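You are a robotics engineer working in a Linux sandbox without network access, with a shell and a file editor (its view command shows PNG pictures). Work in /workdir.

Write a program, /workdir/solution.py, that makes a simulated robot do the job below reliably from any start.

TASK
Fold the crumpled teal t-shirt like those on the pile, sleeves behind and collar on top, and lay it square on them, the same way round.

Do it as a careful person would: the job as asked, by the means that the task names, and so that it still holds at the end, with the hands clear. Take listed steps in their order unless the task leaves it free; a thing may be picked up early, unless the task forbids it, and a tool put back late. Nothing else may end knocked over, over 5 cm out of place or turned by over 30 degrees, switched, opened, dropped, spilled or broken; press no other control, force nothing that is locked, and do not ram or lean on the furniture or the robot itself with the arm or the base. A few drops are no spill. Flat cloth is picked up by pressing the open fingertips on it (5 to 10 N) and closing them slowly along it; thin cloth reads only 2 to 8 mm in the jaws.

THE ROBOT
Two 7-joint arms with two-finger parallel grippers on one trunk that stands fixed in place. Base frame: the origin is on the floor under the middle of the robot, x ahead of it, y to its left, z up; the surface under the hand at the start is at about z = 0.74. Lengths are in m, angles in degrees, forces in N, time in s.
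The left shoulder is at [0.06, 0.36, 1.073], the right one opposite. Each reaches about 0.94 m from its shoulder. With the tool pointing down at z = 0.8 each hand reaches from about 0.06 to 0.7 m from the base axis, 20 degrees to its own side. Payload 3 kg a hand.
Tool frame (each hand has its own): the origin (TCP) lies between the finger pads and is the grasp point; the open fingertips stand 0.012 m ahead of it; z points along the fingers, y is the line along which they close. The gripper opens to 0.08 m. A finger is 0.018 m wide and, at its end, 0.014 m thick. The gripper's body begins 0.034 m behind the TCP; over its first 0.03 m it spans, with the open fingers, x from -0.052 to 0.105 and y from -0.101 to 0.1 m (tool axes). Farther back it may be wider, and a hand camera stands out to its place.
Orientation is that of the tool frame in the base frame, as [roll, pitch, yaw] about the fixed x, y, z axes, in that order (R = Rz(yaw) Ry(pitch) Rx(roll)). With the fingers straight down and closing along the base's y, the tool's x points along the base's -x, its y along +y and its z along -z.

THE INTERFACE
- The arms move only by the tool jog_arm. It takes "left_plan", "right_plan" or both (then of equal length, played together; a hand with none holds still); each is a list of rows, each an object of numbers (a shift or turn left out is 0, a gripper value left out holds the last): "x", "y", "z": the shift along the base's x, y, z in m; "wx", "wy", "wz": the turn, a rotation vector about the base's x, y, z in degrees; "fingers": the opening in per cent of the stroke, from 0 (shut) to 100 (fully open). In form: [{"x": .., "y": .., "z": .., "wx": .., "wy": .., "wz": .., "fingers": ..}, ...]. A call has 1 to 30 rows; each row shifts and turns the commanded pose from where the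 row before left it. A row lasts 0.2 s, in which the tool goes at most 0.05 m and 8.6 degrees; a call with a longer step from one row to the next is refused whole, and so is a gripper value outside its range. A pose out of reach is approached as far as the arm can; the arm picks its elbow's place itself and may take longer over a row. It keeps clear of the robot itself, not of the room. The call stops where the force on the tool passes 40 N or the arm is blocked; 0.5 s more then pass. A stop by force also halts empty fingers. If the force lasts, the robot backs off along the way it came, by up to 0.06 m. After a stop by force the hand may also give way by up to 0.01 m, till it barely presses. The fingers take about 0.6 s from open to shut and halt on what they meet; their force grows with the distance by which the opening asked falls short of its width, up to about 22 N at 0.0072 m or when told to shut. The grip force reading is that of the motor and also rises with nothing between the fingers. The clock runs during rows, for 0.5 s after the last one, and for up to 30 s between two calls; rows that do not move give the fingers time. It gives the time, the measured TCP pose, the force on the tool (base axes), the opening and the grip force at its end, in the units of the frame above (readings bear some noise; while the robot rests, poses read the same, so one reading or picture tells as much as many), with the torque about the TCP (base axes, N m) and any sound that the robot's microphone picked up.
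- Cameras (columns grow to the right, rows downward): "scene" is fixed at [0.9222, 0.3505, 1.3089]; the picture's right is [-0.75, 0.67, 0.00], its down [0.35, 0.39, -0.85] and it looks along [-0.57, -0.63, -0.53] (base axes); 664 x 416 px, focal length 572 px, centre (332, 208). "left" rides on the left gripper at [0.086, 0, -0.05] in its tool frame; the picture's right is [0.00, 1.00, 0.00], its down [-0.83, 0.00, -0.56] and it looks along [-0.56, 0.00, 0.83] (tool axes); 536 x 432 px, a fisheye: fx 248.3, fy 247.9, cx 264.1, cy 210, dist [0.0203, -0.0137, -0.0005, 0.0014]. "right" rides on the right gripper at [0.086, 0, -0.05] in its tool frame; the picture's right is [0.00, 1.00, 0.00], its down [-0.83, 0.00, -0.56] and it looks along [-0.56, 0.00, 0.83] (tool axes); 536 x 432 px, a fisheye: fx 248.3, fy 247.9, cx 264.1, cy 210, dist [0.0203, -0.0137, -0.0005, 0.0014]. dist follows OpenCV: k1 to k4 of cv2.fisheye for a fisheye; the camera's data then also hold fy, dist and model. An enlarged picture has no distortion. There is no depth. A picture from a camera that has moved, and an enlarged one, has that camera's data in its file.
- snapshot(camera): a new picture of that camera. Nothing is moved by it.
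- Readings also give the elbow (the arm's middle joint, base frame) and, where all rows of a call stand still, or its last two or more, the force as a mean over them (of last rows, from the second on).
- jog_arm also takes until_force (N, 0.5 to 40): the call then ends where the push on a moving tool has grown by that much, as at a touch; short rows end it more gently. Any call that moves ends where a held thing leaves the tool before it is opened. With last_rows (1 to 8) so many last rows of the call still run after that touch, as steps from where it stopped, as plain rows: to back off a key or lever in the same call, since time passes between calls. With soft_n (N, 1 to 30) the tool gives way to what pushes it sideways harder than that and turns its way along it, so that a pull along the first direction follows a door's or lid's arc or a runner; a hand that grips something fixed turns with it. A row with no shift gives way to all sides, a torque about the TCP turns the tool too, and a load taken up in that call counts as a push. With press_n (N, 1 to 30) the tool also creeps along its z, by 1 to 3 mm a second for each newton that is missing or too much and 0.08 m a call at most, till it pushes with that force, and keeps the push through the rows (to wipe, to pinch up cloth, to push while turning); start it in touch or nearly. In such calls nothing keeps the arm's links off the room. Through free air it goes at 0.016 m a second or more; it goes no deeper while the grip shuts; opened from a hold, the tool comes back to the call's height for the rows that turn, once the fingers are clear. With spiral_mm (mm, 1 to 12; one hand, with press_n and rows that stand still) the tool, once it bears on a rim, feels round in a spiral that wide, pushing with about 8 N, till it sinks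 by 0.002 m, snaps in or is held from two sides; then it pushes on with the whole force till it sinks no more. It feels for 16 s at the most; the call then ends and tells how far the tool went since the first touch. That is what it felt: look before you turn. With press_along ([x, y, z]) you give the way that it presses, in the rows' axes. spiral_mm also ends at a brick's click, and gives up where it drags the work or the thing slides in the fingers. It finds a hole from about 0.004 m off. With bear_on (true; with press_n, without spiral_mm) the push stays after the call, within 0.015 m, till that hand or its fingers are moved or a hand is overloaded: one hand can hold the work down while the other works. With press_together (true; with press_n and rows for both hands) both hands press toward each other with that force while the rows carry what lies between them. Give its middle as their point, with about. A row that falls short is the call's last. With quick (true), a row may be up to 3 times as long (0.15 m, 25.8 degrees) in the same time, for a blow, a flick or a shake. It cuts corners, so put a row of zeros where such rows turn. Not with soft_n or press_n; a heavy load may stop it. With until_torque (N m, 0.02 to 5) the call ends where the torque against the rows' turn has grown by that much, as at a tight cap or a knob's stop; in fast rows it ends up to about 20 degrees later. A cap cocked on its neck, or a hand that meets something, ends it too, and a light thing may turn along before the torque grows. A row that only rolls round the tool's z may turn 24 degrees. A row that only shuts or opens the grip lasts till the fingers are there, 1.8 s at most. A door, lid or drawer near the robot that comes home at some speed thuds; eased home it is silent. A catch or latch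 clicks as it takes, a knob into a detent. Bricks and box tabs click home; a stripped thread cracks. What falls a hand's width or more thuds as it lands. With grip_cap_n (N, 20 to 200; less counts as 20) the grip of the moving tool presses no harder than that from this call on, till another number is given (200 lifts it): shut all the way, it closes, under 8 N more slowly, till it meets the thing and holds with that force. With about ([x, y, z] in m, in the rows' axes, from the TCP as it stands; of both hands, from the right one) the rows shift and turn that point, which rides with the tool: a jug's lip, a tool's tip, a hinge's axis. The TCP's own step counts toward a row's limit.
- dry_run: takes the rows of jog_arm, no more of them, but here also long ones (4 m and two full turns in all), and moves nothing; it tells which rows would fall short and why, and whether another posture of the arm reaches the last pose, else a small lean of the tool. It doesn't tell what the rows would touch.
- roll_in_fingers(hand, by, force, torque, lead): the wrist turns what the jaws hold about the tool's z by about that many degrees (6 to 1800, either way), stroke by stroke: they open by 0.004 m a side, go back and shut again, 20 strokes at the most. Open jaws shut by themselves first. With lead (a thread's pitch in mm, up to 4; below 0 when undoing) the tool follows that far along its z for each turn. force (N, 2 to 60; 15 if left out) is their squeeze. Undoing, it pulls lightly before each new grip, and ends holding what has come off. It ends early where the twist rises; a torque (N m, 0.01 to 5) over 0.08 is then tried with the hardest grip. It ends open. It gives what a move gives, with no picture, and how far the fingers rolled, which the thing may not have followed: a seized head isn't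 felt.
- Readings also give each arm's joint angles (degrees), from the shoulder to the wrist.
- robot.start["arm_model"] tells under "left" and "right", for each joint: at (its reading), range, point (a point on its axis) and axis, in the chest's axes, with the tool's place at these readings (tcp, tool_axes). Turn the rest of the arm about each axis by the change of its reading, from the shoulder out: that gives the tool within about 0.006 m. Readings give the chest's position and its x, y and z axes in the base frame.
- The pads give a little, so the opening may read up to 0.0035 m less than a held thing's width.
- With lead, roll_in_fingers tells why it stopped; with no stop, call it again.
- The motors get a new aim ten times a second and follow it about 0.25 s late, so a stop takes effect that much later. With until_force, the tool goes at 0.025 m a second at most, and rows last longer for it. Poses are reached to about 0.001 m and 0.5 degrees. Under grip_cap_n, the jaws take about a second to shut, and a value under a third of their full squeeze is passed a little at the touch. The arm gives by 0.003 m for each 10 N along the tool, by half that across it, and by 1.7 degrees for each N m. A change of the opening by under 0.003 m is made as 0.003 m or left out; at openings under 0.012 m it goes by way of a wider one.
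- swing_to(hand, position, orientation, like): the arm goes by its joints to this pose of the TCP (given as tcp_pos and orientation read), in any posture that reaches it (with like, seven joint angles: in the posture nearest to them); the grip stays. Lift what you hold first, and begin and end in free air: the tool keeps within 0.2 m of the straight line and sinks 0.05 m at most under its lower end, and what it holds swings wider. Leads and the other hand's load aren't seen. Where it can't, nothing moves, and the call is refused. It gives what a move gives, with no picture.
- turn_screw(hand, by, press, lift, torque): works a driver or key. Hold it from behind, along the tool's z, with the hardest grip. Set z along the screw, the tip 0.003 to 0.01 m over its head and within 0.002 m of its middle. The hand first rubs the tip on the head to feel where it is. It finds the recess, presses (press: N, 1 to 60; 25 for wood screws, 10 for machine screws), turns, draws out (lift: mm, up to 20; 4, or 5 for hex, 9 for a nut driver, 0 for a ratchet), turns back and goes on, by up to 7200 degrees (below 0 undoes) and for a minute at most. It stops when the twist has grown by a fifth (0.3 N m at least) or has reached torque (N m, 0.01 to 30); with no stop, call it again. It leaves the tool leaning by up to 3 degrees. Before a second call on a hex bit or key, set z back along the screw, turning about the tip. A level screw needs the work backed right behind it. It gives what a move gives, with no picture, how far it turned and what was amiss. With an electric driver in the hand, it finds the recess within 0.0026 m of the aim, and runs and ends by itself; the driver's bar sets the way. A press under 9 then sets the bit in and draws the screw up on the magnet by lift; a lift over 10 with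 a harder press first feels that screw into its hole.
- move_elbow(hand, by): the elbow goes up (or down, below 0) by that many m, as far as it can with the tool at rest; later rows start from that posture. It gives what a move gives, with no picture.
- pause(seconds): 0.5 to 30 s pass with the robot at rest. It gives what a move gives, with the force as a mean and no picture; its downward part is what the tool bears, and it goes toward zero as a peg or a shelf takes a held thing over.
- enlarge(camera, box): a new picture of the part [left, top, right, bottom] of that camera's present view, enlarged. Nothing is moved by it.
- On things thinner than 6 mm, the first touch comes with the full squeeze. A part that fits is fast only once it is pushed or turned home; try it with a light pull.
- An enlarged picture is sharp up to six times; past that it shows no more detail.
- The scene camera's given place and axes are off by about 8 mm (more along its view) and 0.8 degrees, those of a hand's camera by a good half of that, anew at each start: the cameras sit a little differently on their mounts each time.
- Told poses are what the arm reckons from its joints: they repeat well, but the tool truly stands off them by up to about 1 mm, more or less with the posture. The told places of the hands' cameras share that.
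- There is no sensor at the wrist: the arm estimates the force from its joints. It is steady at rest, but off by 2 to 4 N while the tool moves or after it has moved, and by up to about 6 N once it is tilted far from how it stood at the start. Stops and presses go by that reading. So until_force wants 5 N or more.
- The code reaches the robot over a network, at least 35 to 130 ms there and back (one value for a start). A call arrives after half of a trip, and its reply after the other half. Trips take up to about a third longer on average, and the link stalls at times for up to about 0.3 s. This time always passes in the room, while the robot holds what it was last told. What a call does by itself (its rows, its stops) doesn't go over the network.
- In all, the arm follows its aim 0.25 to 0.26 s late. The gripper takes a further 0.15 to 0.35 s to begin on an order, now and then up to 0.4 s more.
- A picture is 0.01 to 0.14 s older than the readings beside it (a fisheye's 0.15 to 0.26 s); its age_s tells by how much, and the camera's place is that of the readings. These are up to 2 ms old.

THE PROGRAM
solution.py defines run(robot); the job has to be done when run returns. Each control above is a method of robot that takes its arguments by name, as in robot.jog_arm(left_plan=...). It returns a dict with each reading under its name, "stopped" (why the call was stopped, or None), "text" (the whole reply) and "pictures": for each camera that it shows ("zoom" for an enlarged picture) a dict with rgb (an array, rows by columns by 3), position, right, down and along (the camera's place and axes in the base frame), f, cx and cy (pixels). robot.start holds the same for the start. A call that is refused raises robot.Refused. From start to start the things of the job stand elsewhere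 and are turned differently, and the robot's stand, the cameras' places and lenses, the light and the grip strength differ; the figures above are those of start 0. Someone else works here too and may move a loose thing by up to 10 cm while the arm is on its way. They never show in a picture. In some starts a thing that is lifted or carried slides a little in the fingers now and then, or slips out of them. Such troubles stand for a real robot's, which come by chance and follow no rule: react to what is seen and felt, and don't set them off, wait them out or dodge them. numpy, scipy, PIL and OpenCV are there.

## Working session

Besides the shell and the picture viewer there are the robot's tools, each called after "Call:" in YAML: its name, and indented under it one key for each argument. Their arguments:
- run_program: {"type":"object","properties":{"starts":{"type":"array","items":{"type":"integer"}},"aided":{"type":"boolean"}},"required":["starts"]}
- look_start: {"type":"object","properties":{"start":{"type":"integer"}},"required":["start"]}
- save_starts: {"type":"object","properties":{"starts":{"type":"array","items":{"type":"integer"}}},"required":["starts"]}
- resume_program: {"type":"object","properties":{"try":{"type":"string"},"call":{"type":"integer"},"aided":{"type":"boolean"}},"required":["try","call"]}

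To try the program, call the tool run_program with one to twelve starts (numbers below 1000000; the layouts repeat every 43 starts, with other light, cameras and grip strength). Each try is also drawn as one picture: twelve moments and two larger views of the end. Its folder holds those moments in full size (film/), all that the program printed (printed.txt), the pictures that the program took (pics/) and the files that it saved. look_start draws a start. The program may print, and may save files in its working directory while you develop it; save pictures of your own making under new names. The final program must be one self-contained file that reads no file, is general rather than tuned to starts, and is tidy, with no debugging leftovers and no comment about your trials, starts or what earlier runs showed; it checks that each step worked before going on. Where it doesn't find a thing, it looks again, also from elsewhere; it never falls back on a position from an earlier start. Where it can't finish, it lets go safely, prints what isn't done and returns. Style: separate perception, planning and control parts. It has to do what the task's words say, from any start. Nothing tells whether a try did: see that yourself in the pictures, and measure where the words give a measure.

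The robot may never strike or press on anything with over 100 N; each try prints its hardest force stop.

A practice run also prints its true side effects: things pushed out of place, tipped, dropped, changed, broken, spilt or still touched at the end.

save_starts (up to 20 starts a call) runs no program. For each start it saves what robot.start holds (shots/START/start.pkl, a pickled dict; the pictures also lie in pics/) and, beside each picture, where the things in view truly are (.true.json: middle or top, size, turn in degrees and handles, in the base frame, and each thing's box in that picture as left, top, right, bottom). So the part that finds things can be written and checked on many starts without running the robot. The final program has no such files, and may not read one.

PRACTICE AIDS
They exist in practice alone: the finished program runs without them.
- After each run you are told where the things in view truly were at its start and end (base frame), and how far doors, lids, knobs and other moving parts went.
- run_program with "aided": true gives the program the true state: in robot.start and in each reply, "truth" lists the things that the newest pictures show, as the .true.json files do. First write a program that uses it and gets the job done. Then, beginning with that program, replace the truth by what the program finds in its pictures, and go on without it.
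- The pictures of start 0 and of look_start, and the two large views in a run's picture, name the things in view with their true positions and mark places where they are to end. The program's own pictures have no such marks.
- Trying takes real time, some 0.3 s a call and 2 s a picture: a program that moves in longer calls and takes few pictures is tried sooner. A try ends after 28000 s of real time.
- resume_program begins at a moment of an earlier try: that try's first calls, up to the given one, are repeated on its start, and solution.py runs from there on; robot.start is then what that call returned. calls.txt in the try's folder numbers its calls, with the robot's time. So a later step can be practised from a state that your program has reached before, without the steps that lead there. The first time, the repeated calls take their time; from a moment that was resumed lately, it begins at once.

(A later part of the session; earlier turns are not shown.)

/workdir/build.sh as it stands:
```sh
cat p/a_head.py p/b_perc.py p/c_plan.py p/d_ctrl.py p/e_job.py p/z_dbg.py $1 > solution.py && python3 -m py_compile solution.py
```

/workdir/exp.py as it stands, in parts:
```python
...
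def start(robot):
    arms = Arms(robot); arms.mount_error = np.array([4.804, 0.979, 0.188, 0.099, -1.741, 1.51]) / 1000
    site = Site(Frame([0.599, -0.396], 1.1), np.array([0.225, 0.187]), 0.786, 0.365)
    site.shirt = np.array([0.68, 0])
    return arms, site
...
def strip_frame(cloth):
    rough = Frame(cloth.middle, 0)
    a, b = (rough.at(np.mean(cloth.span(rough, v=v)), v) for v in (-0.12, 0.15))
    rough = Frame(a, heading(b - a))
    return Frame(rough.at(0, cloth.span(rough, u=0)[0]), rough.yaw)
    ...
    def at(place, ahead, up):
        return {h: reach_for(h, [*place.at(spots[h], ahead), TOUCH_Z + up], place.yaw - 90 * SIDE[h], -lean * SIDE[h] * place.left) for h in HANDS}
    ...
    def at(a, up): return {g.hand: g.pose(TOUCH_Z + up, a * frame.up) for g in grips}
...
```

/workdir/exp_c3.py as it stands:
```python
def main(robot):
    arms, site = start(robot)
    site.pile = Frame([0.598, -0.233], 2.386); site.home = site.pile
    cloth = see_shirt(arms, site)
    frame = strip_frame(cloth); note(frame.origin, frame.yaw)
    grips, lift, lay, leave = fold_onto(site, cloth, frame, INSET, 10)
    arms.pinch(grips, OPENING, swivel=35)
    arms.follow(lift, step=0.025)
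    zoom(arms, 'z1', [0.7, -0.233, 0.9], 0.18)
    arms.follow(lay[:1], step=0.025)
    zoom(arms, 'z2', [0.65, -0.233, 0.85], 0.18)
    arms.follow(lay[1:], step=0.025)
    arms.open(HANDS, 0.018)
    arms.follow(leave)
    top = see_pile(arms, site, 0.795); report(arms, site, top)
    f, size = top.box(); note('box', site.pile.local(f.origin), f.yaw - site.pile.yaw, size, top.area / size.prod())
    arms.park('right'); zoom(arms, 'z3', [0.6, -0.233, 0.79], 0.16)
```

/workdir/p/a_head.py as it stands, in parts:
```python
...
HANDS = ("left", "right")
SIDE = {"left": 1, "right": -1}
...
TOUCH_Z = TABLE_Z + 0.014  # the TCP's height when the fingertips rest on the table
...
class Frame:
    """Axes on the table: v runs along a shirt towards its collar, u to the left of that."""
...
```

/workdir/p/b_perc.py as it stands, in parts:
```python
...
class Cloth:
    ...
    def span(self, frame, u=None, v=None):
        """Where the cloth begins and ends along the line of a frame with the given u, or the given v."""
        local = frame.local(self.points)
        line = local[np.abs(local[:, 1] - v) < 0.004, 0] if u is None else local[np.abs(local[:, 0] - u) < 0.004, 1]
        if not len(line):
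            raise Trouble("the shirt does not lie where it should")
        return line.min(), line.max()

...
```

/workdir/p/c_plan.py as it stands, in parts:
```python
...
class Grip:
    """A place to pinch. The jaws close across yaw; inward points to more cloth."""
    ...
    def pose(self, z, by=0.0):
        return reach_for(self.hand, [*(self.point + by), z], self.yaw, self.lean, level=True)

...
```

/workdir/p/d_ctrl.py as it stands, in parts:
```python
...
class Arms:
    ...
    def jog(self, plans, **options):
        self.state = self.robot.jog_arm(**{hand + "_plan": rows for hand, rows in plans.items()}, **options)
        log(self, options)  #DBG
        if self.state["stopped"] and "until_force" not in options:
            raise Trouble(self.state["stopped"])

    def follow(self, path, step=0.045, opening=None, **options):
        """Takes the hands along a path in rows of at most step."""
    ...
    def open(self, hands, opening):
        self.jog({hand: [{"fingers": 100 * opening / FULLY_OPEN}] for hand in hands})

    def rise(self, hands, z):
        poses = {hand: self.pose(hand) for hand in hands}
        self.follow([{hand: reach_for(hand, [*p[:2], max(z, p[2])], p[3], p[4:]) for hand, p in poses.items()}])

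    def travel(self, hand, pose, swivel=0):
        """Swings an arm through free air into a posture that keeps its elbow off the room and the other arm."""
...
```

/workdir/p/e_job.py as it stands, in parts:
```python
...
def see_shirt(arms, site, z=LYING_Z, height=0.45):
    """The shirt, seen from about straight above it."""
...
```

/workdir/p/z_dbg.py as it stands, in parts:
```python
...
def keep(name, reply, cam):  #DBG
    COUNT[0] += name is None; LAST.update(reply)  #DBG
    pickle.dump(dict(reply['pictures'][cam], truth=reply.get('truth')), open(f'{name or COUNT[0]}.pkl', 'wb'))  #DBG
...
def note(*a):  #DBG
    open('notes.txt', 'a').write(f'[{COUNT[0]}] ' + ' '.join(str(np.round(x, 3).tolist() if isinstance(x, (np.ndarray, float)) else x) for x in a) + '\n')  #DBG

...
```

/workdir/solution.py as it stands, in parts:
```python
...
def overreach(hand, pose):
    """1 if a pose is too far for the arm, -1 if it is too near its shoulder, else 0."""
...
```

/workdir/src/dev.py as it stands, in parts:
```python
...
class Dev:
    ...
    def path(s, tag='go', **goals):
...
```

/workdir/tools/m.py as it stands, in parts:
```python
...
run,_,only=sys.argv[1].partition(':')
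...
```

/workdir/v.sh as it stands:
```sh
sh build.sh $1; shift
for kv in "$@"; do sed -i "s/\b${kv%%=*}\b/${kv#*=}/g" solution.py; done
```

Call:
resume_program:
  try: "runs/045_start5"
  call: 123
  aided: true

```text
start 5: the program ran to its end; ended at 303 s after 17 calls; force stops 0; side effects: ts pile was pushed out of place; picture: runs/047_start5/film.png
truly, at the start (base frame, m): teal t-shirt middle [0.649, -0.086, 0.766], its own corners (two of the hem, then the upper outer ends) [[0.58, -0.178, 0.742], [0.593, -0.004, 0.747], [0.645, -0.044, 0.741], [0.637, -0.13, 0.741]], the middle of its top edge [0.674, -0.019, 0.751], 22% lying open; folded teal t-shirt middle [0.6, -0.397, 0.771], turned -89.0 degrees; folded teal t-shirt middle [0.61, -0.393, 0.75], turned -91.0 degrees
truly, at the end (base frame, m): teal t-shirt middle [0.548, -0.001, 0.76], its own corners (two of the hem, then the upper outer ends) [[0.519, 0.058, 0.746], [0.528, -0.037, 0.742], [0.595, 0.001, 0.747], [0.581, 0.068, 0.745]], the middle of its top edge [0.673, 0.006, 0.742], 28% lying open; folded teal t-shirt middle [0.6, -0.235, 0.771], turned -88.0 degrees; folded teal t-shirt middle [0.611, -0.237, 0.75], turned -89.0 degrees
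```

```bash
cd /workdir; cat runs/047_start5/notes.txt | cut -c1-400 | head -30; HALF=0.2 COLS=2 python3 tools/m.py 47 380 @2 z3
```

```text
[1] [0.452, -0.01] 0.637
[1] drop 0.201 end -0.184
[1]   pinch {'left': ([0.653, 0.052, 0.756, -88.975, 0.471, -9.693], 0.0036), 'right': ([0.654, -0.072, 0.756, 90.773, 0.158, 10.303], 0.0042)}
[2]   own [[0.056, -0.042], [-0.039, -0.037], [-0.005, 0.032], [0.063, 0.021]] 0.794
[2] packet [0.563, 0.004] 2.663 [0.224, 0.205] 0.831 [-0.004, -0.038] [[-0.098, -0.1, -0.101, -0.093], [0.074, 0.102, 0.08, 0.073]]
```

View /workdir/view/a.png

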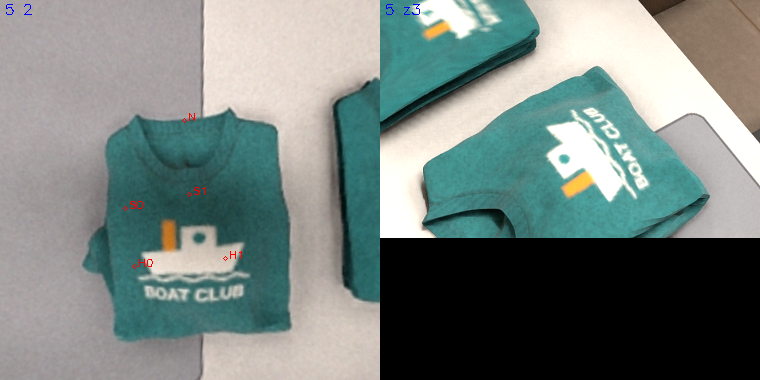

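```bash
cd /workdir; for r in runs/03[0-6]_*; do echo "== $r $(ls $r | grep pkl | tr '\n' ' ')"; tail -4 $r/notes.txt 2>/dev/null | cut -c1-330; done
```

```text
== runs/030_start2 1.pkl 
  File "solution.py", line 283, in follow
    raise Trouble(f"the {hand} arm fell short")
<run_path>.Trouble: the left arm fell short

== runs/031_start2 1.pkl 2.pkl 
[1]   pinch {'left': ([0.648, 0.07, 0.756], 0.0042), 'right': ([0.646, -0.082, 0.756], 0.0044)}
== runs/032_start2 1.pkl 2.pkl 
[1]   pinch {'left': ([0.648, 0.055, 0.756], 0.0034), 'right': ([0.646, -0.066, 0.757], 0.0039)}
== runs/033_start2 1.pkl s1.pkl s2.pkl s3.pkl 
[0]   pinch {'right': ([0.656, -0.004, 0.758], 0.0049)}
== runs/034_start10 
[0] left 0.485 0 fwd [('elbow', [0.361, 0.243, 1.1198]), ('margin', np.float64(0.016), [0.361, 0.244, 1.12], [0.3752, -0.3551, 1.1599])]
[0] left 0.485 0 fwd0 [('elbow', [0.3609, 0.241, 1.1179]), ('margin', np.float64(0.023), [0.3609, 0.2418, 1.1172], [0.3311, -0.303, 1.2459])]
[0] left 0.485 0 side [('elbow', [0.3601, 0.239, 1.119]), ('margin', np.float64(0.05), [0.3602, 0.24, 1.1191], [0.3829, -0.393, 1.1059])]
[0] left 0.485 0 elbow [('elbow', [0.3589, 0.235, 1.117]), [0.3349, 0.186, 1.0428], "Trouble('the right arm fell short')"]
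== runs/035_start2 1.pkl 2.pkl 3.pkl 4.pkl 5.pkl 6.pkl 7.pkl s1.pkl 
  File "solution.py", line 515, in jog
    raise Trouble(self.state["stopped"])
<run_path>.Trouble: stopped in row 6 (right hand): the arm was blocked (forearm on something outside); the commanded pose is now the measured one

== runs/036_start2 1.pkl 2.pkl 
  File "solution.py", line 515, in jog
    raise Trouble(self.state["stopped"])
<run_path>.Trouble: stopped in row 12 (right hand): the arm was blocked; the commanded pose is now the measured one
```

```bash
cd /workdir; head -12 runs/035_start2/notes.txt | cut -c1-300; head -5 runs/036_start2/notes.txt | cut -c1-300; python3 - <<'EOF'
import cv2,numpy as np,subprocess,os
ims=[]
for r,n in (('31','@2'),('32','@2'),('35','@1'),('35','^7'),('36','^1'),('36','^2')):
    subprocess.run(['python3','tools/m.py',r,'300',n],env=dict(os.environ,HALF='0.19')); ims.append(cv2.imread('view/a.png'))
cv2.imwrite('view/a.png',np.hstack(ims))
EOF
```

```text
[1] packet [0.743, -0.002] 0.0 [0.224, 0.206] 0.88 [-0.009, -0.035]
[2] [0.226, 0.188]
[4] pushed [-1.0, -0.0] 0.017 [0.475, -0.398] 1.193
[5] pushed [0.0, 1.0] 0.396 [0.484, -0.002] 0.0
[6]   pinch {'left': ([0.658, 0.072, 0.757, -89.674, 0.353, -9.898], 0.0049), 'right': ([0.656, -0.076, 0.758, 89.864, 0.42, 10.199], 0.0039)}
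[7] stacked [-0.0, -0.015] -2.603 [0.241, 0.229] [-0.011, -0.056]
[7] Traceback (most recent call last):
  File "solution.py", line 843, in run
    try: (globals().get('main') or _run)(robot)  #DBG
         ~~~~~~~~~~~~~~~~~~~~~~~~~~~~~~~^^^^^^^
  File "solution.py", line 855, in main
    slide_pile(arms, site, site.home.origin, (1, 0), True)
[1] [([0.74, -0.006, 0.757], None), ([0.484, -0.003, 0.771], None), ([0.493, -0.006, 0.75], None)]
[1]   pinch {'left': ([0.657, 0.072, 0.757, -90.355, 0.431, -10.203], 0.0052), 'right': ([0.656, -0.076, 0.758, 89.974, 0.301, 9.9], 0.0039)}
[2] stacked [-0.003, -0.007] 0.0 [0.232, 0.232] [-0.009, -0.05]
[2] [{'name': 'teal t-shirt', 'centre': [0.476, -0.003, 0.796], 'corners': [[0.364, 0.088, 0.794], [0.381, -0.099, 0.791], [0.562, -0.114, 0.796], [0.561, 0.103, 0.764]], 'top_z': 0.823, 'own_corners': [[0.557, 0.07, 0.786], [0.568, -0.076, 0.786], [0.536, -0.045, 0.791], [0.501, 0.033, 0.791]], 'li
[2] Traceback (most recent call last):
```

View /workdir/view/a.png

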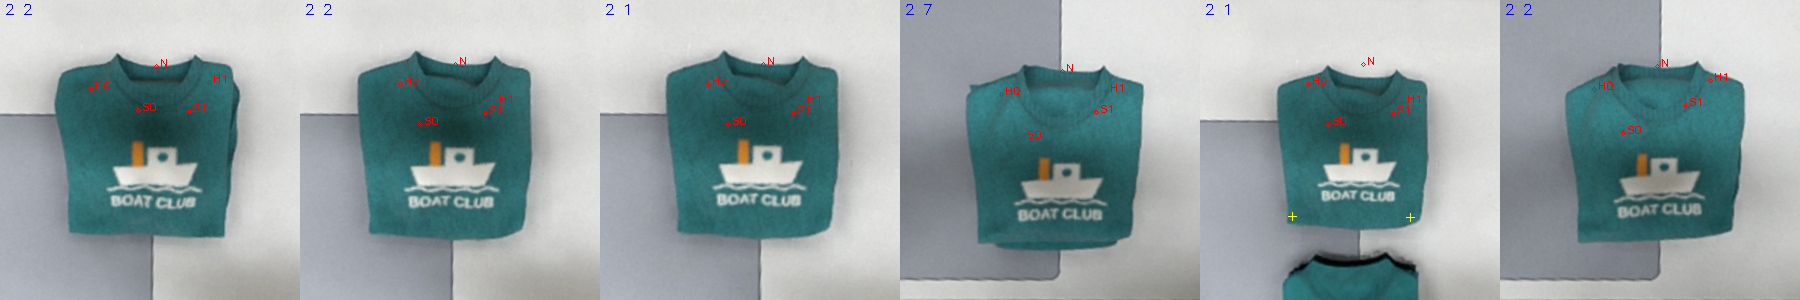

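```bash
cd /workdir; cat >> exp_c0.py <<'EOF'
def pinch2(arms, grips, opening, press, steps, floor=TOUCH_Z, first=True):
    if first:
        for grip in grips: arms.travel(grip.hand, grip.pose(floor + 0.13), 35)
    arms.follow([{grip.hand: grip.pose(floor + 0.04) for grip in grips}], step=0.025, opening=opening)
    arms.open([g.hand for g in grips], opening)
    arms.follow([{grip.hand: grip.pose(floor + 0.007) for grip in grips}], until_force=12)
    rows = [{}] * 5 + [{"fingers": 100 * w / 0.08} for w in np.linspace(opening, 0.013, steps + 1)[1:]] + [{"fingers": 0}]
    arms.jog({grip.hand: rows for grip in grips}, press_n=press)
    return [(round(arms.pose(g.hand)[2], 4), arms.state[g.hand + "_grip_width"]) for g in grips]
EOF
cat > exp_c5.py <<'EOF'
def main(robot):
    arms, site = start(robot)
    site.pile = Frame([0.6, -0.235], 2.386); site.home = site.pile
    cloth = see_shirt(arms, site)
    frame = strip_frame(cloth)
    for k, (v, opening, press, steps) in enumerate([(0.2, 0.06, 7, 0), (0.1, 0.035, 14, 0), (0.16, 0.04, 7, 8), (0.22, 0.04, 4, 0), (0.12, 0.06, 14, 10), (0.19, 0.078, 10, 14)]):
        grips = [Grip(hand, frame.at(u - 0.032 * SIDE[hand], v), frame.yaw - 90 * SIDE[hand], -SIDE[hand] * frame.left, lean=-12 * SIDE[hand] * frame.left) for hand, u in zip(HANDS, cloth.span(frame, v=v)[::-1])]
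        r = pinch2(arms, grips, opening, press, steps, first=k == 0)
        arms.follow([{g.hand: g.pose(TOUCH_Z + 0.05) for g in grips}], step=0.025)
        note(v, opening, press, steps, r, [arms.state[h + "_grip_width"] for h in HANDS])
        for h in HANDS: keep(f'p{k}{h[0]}', robot.snapshot(camera=h), h)
        arms.follow([{g.hand: g.pose(TOUCH_Z + 0.006) for g in grips}], step=0.025)
        arms.open(HANDS, opening)
        arms.follow([{g.hand: g.pose(TOUCH_Z + 0.07) for g in grips}])
    arms.rise(HANDS, 0.9); see_shirt(arms, site)
EOF
cat exp_c0.py exp_c5.py > exp.py; sh v.sh exp.py OVER=0.035 WID=0 HIGH=0.1
```

```text
(no output)
```

Call:
resume_program:
  try: "runs/045_start5"
  call: 123
  aided: true

```text
start 5: the program ran to its end; ended at 346 s after 49 calls; force stops 0; side effects: ts pile was pushed out of place; ts tee is still touched; picture: runs/048_start5/film.png
truly, at the start (base frame, m): teal t-shirt middle [0.649, -0.086, 0.766], its own corners (two of the hem, then the upper outer ends) [[0.58, -0.178, 0.742], [0.593, -0.004, 0.747], [0.645, -0.044, 0.741], [0.637, -0.13, 0.741]], the middle of its top edge [0.674, -0.019, 0.751], 22% lying open; folded teal t-shirt middle [0.6, -0.397, 0.771], turned -89.0 degrees; folded teal t-shirt middle [0.61, -0.393, 0.75], turned -91.0 degrees
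truly, at the end (base frame, m): teal t-shirt middle [0.674, -0.006, 0.75], its own corners (two of the hem, then the upper outer ends) [[0.503, 0.033, 0.744], [0.503, -0.056, 0.742], [0.765, -0.021, 0.741], [0.775, 0.076, 0.741]], the middle of its top edge [0.858, -0.011, 0.742], 44% lying open; folded teal t-shirt middle [0.6, -0.235, 0.771], turned -88.0 degrees; folded teal t-shirt middle [0.611, -0.237, 0.75], turned -89.0 degrees
Trouble('stopped in row 13 (left hand): the held thing left the tool; the commanded pose is now the
```

```bash
cd /workdir; cat runs/048_start5/notes.txt | sed 's/np.float64//g' | cut -c1-400 | head -30; cat > tools/crop.py <<'EOF'
import sys,pickle,glob,cv2,numpy as np,os
r=glob.glob(f'runs/{int(sys.argv[1]):03d}_*')[0]; l,t,rr,b=map(int,sys.argv[2].split(',')); k=float(sys.argv[3]); ims=[]
for n in sys.argv[4:]:
    for f in sorted(glob.glob(f'{r}/{n}.pkl')):
        a=pickle.load(open(f,'rb'))['rgb'][t:b,l:rr,::-1]; a=cv2.resize(a,None,fx=k,fy=k,interpolation=cv2.INTER_CUBIC); a=np.clip(a*1.6,0,255).astype(np.uint8)
        cv2.putText(a,os.path.basename(f)[:-4],(4,14),0,0.5,(0,255,255),1); ims.append(a)
n=int(os.environ.get('COLS',6))
while len(ims)%n: ims.append(ims[0]*0)
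cv2.imwrite('view/a.png',np.vstack([np.hstack(ims[i:i+n]) for i in range(0,len(ims),n)]))
EOF
python3 tools/crop.py 48 115,100,415,380 1 'p?l' 'p?r'
```

```text
[1] 0.2 0.06 7 0 [((0.7563), 0.006), ((0.7564), 0.0047)] [0.0052, 0.0047]
[1] 0.1 0.035 14 0 [((0.7571), 0.0044), ((0.756), 0.0029)] [0.0042, 0.0029]
[1] 0.16 0.04 7 8 [((0.7561), 0.0034), ((0.7565), 0.0042)] [0.0034, 0.0042]
[1] 0.22 0.04 4 0 [((0.7586), 0.0044), ((0.757), 0.0065)] [0.0044, 0.0065]
[1] Traceback (most recent call last):
  File "solution.py", line 892, in run
    try: (globals().get('main') or _run)(robot)  #DBG
         ~~~~~~~~~~~~~~~~~~~~~~~~~~~~~~~^^^^^^^
  File "solution.py", line 967, in main
    r = pinch2(arms, grips, opening, press, steps, first=k == 0)
  File "solution.py", line 958, in pinch2
    arms.jog({grip.hand: rows for grip in grips}, press_n=press)
    ~~~~~~~~^^^^^^^^^^^^^^^^^^^^^^^^^^^^^^^^^^^^^^^^^^^^^^^^^^^^
  File "solution.py", line 552, in jog
    raise Trouble(self.state["stopped"])
<run_path>.Trouble: stopped in row 13 (left hand): the held thing left the tool; the commanded pose is now the measured one
```

View /workdir/view/a.png

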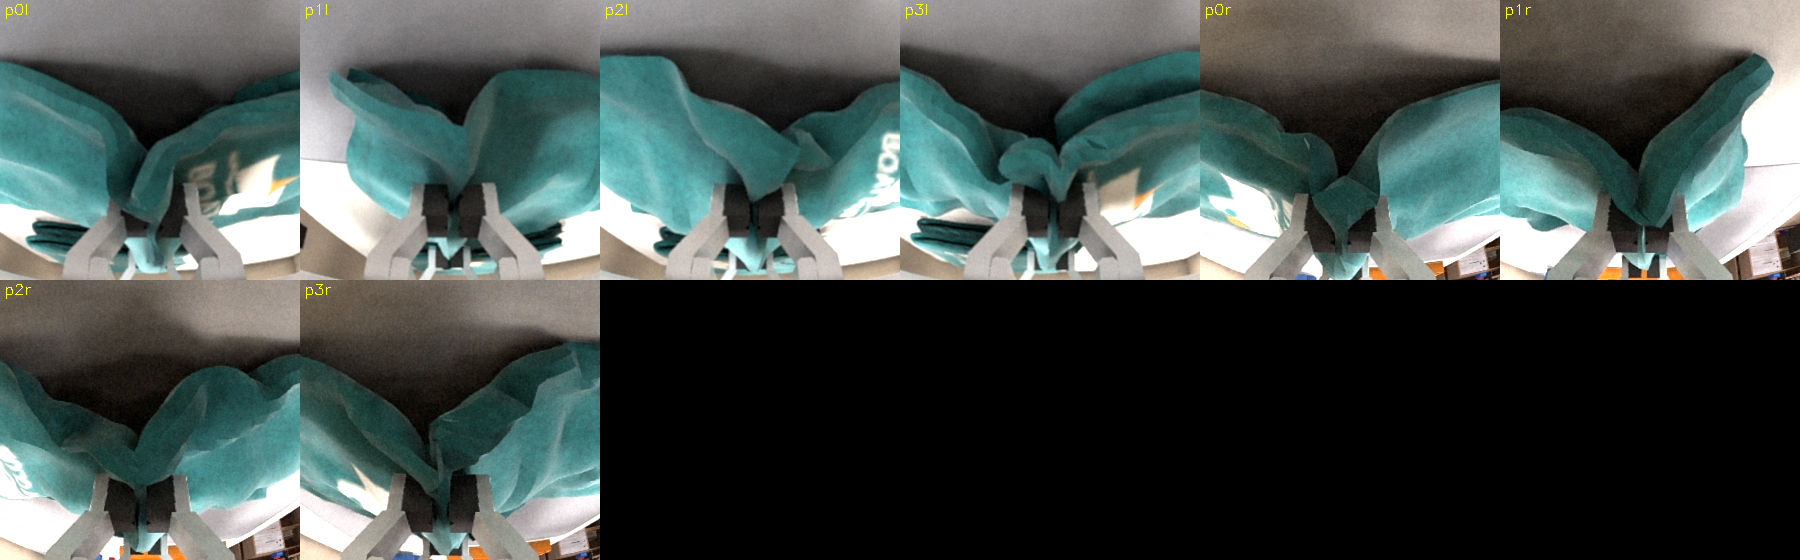

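```bash
cd /workdir; sed -i 's/    arms.pinch(grips, OPENING, swivel=35)/    note(pinch2(arms, grips, OPENING, PRESS, 0))/; s/INSET, 10)/INSET, 14)/' exp_c3.py; sed -i "s/    zoom(arms, 'z1', \[0.7, -0.233, 0.9\], 0.18)/    for h in HANDS: keep('h' + h[0], robot.snapshot(camera=h), h)/; /'z2'/d" exp_c3.py; cat exp_c0.py exp_c3.py > exp.py; sh v.sh exp.py OVER=0.035 WID=0 INSET=0.036 OPENING=0.07 PRESS=6
```

```text
(no output)
```

Call:
resume_program:
  try: "runs/045_start5"
  call: 123
  aided: true

```text
start 5: the program ran to its end; ended at 314 s after 22 calls; force stops 0; side effects: ts pile was pushed out of place; picture: runs/049_start5/film.png
truly, at the start (base frame, m): teal t-shirt middle [0.649, -0.086, 0.766], its own corners (two of the hem, then the upper outer ends) [[0.58, -0.178, 0.742], [0.593, -0.004, 0.747], [0.645, -0.044, 0.741], [0.637, -0.13, 0.741]], the middle of its top edge [0.674, -0.019, 0.751], 22% lying open; folded teal t-shirt middle [0.6, -0.397, 0.771], turned -89.0 degrees; folded teal t-shirt middle [0.61, -0.393, 0.75], turned -91.0 degrees
truly, at the end (base frame, m): teal t-shirt middle [0.56, -0.234, 0.8], its own corners (two of the hem, then the upper outer ends) [[0.616, -0.187, 0.789], [0.616, -0.265, 0.792], [0.614, -0.249, 0.788], [0.614, -0.182, 0.796]], the middle of its top edge [0.689, -0.219, 0.783], 28% lying open; folded teal t-shirt middle [0.6, -0.235, 0.771], turned -88.0 degrees; folded teal t-shirt middle [0.611, -0.237, 0.75], turned -89.0 degrees
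```

```bash
cd /workdir; cat runs/049_start5/notes.txt | sed 's/np.float64//g' | cut -c1-400 | head -30; HALF=0.2 COLS=4 python3 tools/m.py 49 380 hl hr ^2 z3
```

```text
[1] [0.452, -0.01] 0.849
[1] [((0.7566), 0.0065), ((0.7564), 0.0065)]
[2]   truth [([0.001, -0.038], [[0.082, -0.139], [-0.09, -0.133], [-0.076, 0.074], [0.088, 0.071]], 0.834), ([-0.002, 0.002], [], None), ([-0.005, 0.013], [], None)]
[2]   own [[0.045, 0.02], [-0.033, 0.017], [-0.017, 0.015], [0.05, 0.018]] 0.834
[2] spans [[-0.089, -0.092, -0.094, -0.086], [0.091, 0.091, 0.093, 0.089]] [[-0.133, -0.134, -0.136], [0.096, 0.092, 0.095]] [0.011, -0.06]
[2] box [-0.001, -0.017] 0.051 [0.243, 0.19] 0.904
```

View /workdir/view/a.png

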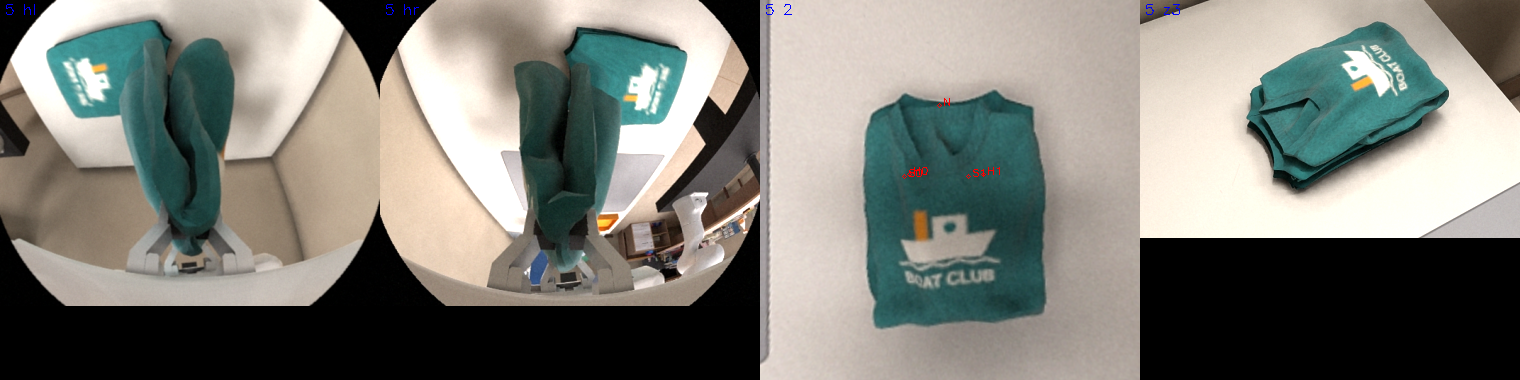

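```bash
cd /workdir; python3 - <<'EOF'
import pickle,cv2,numpy as np
a=pickle.load(open('runs/049_start5/z3.pkl','rb'))['rgb'][:,:,::-1]; print(a.shape)
b=pickle.load(open('runs/046_start5/z3.pkl','rb'))['rgb'][:,:,::-1]
h,w=a.shape[:2]
c=np.hstack([x[int(h*0.02):int(h*0.9),int(w*0.22):int(w*0.88)] for x in (a,b)]); c=cv2.resize(c,None,fx=1300/c.shape[1],fy=1300/c.shape[1],interpolation=cv2.INTER_CUBIC)
cv2.imwrite('view/a.png',np.clip(c*1.5,0,255))
EOF
```

```text
(416, 664, 3)[ WARN:0@0.039] global loadsave.cpp:1063 imwrite_ Unsupported depth image for selected encoder is fallbacked to CV_8U.
```

View /workdir/view/a.png

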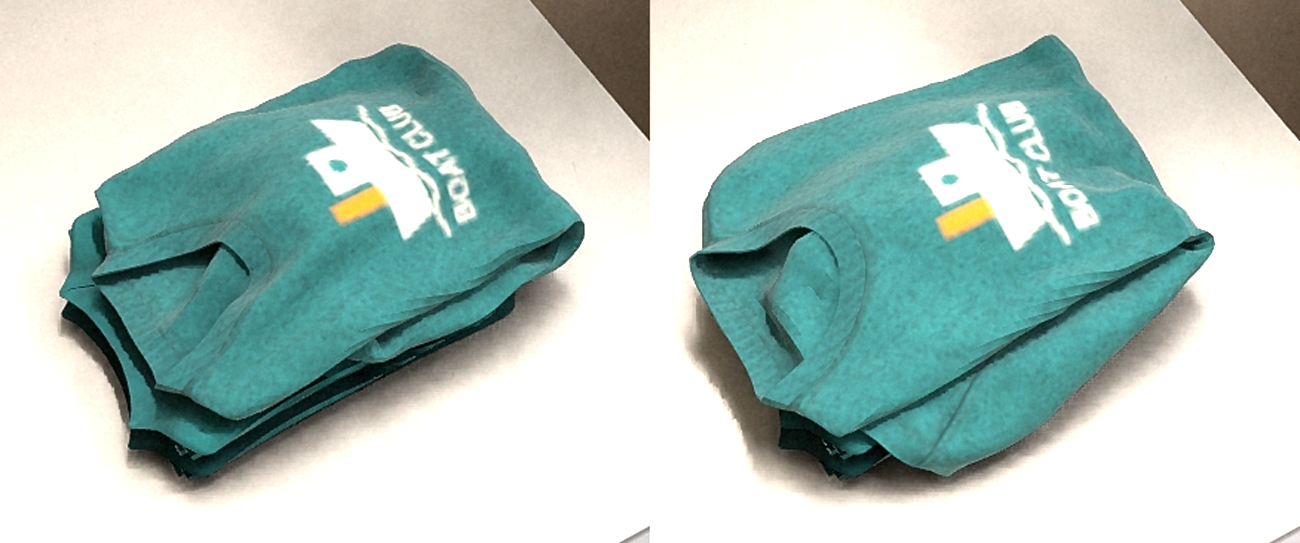

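```bash
cd /workdir; grep -v "swing" runs/049_start5/log.txt | sed -n 5,10p | cut -c1-260; cat > /tmp/r.py <<'EOF'
exec(open('solution.py').read().split('# ------------------------------------------------------------------- control')[0])
for ly in (-14,-20,-26):
  for y in (-0.12,-0.18,-0.21):
    out=[]
    for x in (0.68,0.72,0.76,0.8,0.84):
        lx=0
        while overreach('left',np.array([x,y,1.0,-90,lx,ly])) and lx<70: lx+=2
        out.append(lx)
    print(ly,y,out)
EOF
python3 /tmp/r.py
```

```text
t=286.6 wall=60 {'press_n': 6} stop=None l:[0.653, 0.038, 0.757, -89.162, 0.503, -14.294] w=0.0065 g=9.4 E=[0.35, 0.32, 1.21] q3=27.5 r:[0.654, -0.058, 0.756, 90.9, -0.221, 14.098] w=0.0065 g=9.2 E=[0.35, -0.33, 1.22] q3=27.5 
t=291.4 wall=85 {} stop=None l:[0.709, -0.181, 1.027, -87.798, 7.767, -19.969] w=0.0044 g=22.3 E=[0.32, 0.2, 1.19] q3=30.7 r:[0.713, -0.28, 1.026, 92.425, -0.792, 14.079] w=0.0062 g=7.9 E=[0.26, -0.4, 1.33] q3=35.2 
t=293.4 wall=98 {} stop=None l:[0.612, -0.184, 0.921, -87.6, 0.595, -14.188] w=0.0044 g=22.0 E=[0.31, 0.22, 1.23] q3=30.6 r:[0.616, -0.286, 0.922, 92.312, -0.663, 13.985] w=0.0062 g=8.4 E=[0.22, -0.4, 1.36] q3=36.8 
t=295.7 wall=112 {} stop=None l:[0.489, -0.19, 0.815, -87.6, 0.599, -14.287] w=0.0044 g=22.3 E=[0.3, 0.21, 1.24] q3=28.5 r:[0.494, -0.29, 0.814, 92.312, -0.667, 14.085] w=0.0062 g=8.2 E=[0.22, -0.41, 1.35] q3=39.5 
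t=302.0 wall=140 {} stop=None l:[0.489, -0.19, 0.815, -87.6, 0.599, -14.287] w=0.0182 g=0.1 E=[0.3, 0.21, 1.24] q3=28.5 r:[0.494, -0.289, 0.814, 92.364, -0.275, 13.8] w=0.0182 g=0.1 E=[0.22, -0.41, 1.35] q3=39.3 
t=303.4 wall=149 {} stop=None l:[0.465, -0.192, 0.91, -87.476, 0.808, -13.878] w=0.0182 g=0.1 E=[0.26, 0.23, 1.29] q3=34.0 r:[0.469, -0.291, 0.91, 92.3, -0.562, 13.989] w=0.0182 g=0.1 E=[0.11, -0.31, 1.39] q3=53.9 
-14 -0.12 [0, 2, 14, 26, 46]
-14 -0.18 [2, 14, 28, 48, 70]
-14 -0.21 [10, 22, 38, 70, 70]
-20 -0.12 [0, 0, 10, 22, 42]
-20 -0.18 [0, 10, 24, 42, 70]
-20 -0.21 [4, 18, 34, 70, 70]
-26 -0.12 [0, 0, 6, 20, 38]
-26 -0.18 [0, 6, 18, 38, 70]
-26 -0.21 [0, 12, 28, 70, 70]
```

```bash
cd /workdir; python3 - <<'EOF'
import json,glob,collections
rows=[]
for s in range(43):
    for f in sorted(glob.glob(f'shots/{s}/pics/*.true.json')+glob.glob(f'shots/{s}/*.true.json')):
        t=json.load(open(f)); t=t if isinstance(t,list) else t.get('things',t)
        p=[x for x in t if 'folded' in x['name']]
        if p:
            c=p[0].get('centre') or p[0].get('middle'); rows.append((round(c[0],2),round(c[1],2),s)); break
d=collections.defaultdict(list)
for x,y,s in sorted(rows): d[(x,y)].append(s)
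print(len(rows)); print(dict(d))
EOF
```

```text
43
{(0.45, -0.55): [27], (0.45, -0.45): [35], (0.5, -0.55): [8, 11, 38, 41], (0.5, -0.5): [1, 21, 32, 42], (0.5, -0.45): [12, 33, 36], (0.5, -0.4): [2, 22, 24, 37], (0.55, -0.6): [10], (0.55, -0.55): [9], (0.55, -0.5): [3, 29], (0.55, -0.45): [26, 39], (0.6, -0.6): [40], (0.6, -0.55): [25], (0.6, -0.5): [20, 31], (0.6, -0.45): [15], (0.6, -0.4): [5, 30], (0.65, -0.6): [19], (0.65, -0.5): [4, 7], (0.65, -0.45): [0, 6, 14, 17, 18, 28], (0.65, -0.4): [16], (0.7, -0.55): [34], (0.7, -0.45): [13], (0.7, -0.4): [23]}
```

```bash
cd /workdir; grep -A28 "^def pushing_paths" runs/039_start5/solution.py | head -40; python3 - <<'EOF'
import pickle
for n in (9,10):
    for t in pickle.load(open(f'runs/039_start5/{n}.pkl','rb'))['truth']: print(n,{k:v for k,v in t.items() if k in('centre','corners','top_z','turn')})
EOF
tail -7 runs/039_start5/log.txt | cut -c1-330
```

```text
9 {'centre': [0.471, -0.008, 0.795], 'corners': [[0.364, 0.074, 0.795], [0.38, -0.103, 0.803], [0.557, -0.123, 0.8], [0.555, 0.091, 0.786]], 'top_z': 0.822}
9 {'centre': [0.487, -0.018, 0.771]}
9 {'centre': [0.496, -0.021, 0.75]}
10 {'centre': [0.47, -0.38, 0.795], 'corners': [[0.37, -0.29, 0.795], [0.372, -0.468, 0.803], [0.546, -0.502, 0.799], [0.567, -0.293, 0.793]], 'top_z': 0.822}
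10 {'centre': [0.484, -0.391, 0.771]}
10 {'centre': [0.49, -0.396, 0.75]}
t=365.7 wall=423 {} stop=None l:[0.361, 0.42, 1.1, -45.0, -0.0, -0.0] w=0.0161 g=0.0 E=[-0.05, 0.16, 1.31] q3=31.8 r:[0.486, -0.269, 0.898, 90.0, -0.0, -29.9] w=0.0796 g=0.0 E=[0.17, -0.33, 1.38] q3=22.6 
t=370.4 wall=428 swing right [-39.0, -59.0, 33.0, 163.0, 39.0, 55.0, -209.0] [-34.0, -56.0, 29.0, 164.0, 35.0, 52.0, -205.0] stop=None l:[0.361, 0.42, 1.1, -45.0, -0.0, -0.0] w=0.0161 g=0.0 E=[-0.05, 0.16, 1.31] q3=31.8 r:[0.404, -0.389, 1.084, 175.0, 20.123, -1.761] w=0.0796 g=0.1 E=[-0.1, -0.2, 1.31] q3=29.4 
t=371.2 wall=428 {} stop=None l:[0.36, 0.42, 1.1, -45.0, -0.0, -0.0] w=0.0161 g=0.0 E=[-0.05, 0.16, 1.31] q3=31.8 r:[0.404, -0.389, 1.084, 174.9, 20.12, -1.796] w=0.0796 g=0.1 E=[-0.1, -0.2, 1.31] q3=29.4 
t=373.0 wall=430 swing right [-36.0, -26.0, 35.0, 168.0, 17.0, 49.0, -199.0] [-33.0, -25.0, 31.0, 169.0, 15.0, 48.0, -198.0] stop=None l:[0.36, 0.42, 1.1, -44.9, -0.0, -0.0] w=0.0161 g=0.1 E=[-0.05, 0.16, 1.31] q3=31.8 r:[0.33, -0.394, 0.898, 180.1, -13.8, -0.024] w=0.0796 g=0.1 E=[0.02, -0.29, 1.39] q3=31.1 
t=373.9 wall=431 {} stop=None l:[0.36, 0.42, 1.1, -44.9, 0.071, -0.071] w=0.0161 g=0.0 E=[-0.05, 0.16, 1.31] q3=31.8 r:[0.331, -0.393, 0.819, 179.825, -14.201, -0.152] w=0.0796 g=0.1 E=[0.13, -0.35, 1.39] q3=35.2 
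t=376.9 wall=440 {'until_force': 12} stop=None l:[0.36, 0.42, 1.1, -45.0, 0.0, 0.0] w=0.0161 g=0.1 E=[-0.05, 0.16, 1.31] q3=31.8 r:[0.33, -0.395, 0.758, 180.0, -7.9, -0.0] w=0.0796 g=0.1 E=[0.2, -0.42, 1.36] q3=11.6 
t=378.1 wall=446 {} stop=stopped in row 1 (right hand): the arm was blocked (forearm on something outside); the commanded pose is now the measured one l:[0.36, 0.42, 1.1, -45.0, 0.0, 0.0] w=0.0161 g=0.1 E=[-0.05, 0.16, 1.31] q3=31.8 r:[0.331, -0.394, 0.759, 180.02, -7.7, -0.301] w=0.0796 g=0.0 E=[0.2, -0.45, 1.36] q3=23.5 the ri
```

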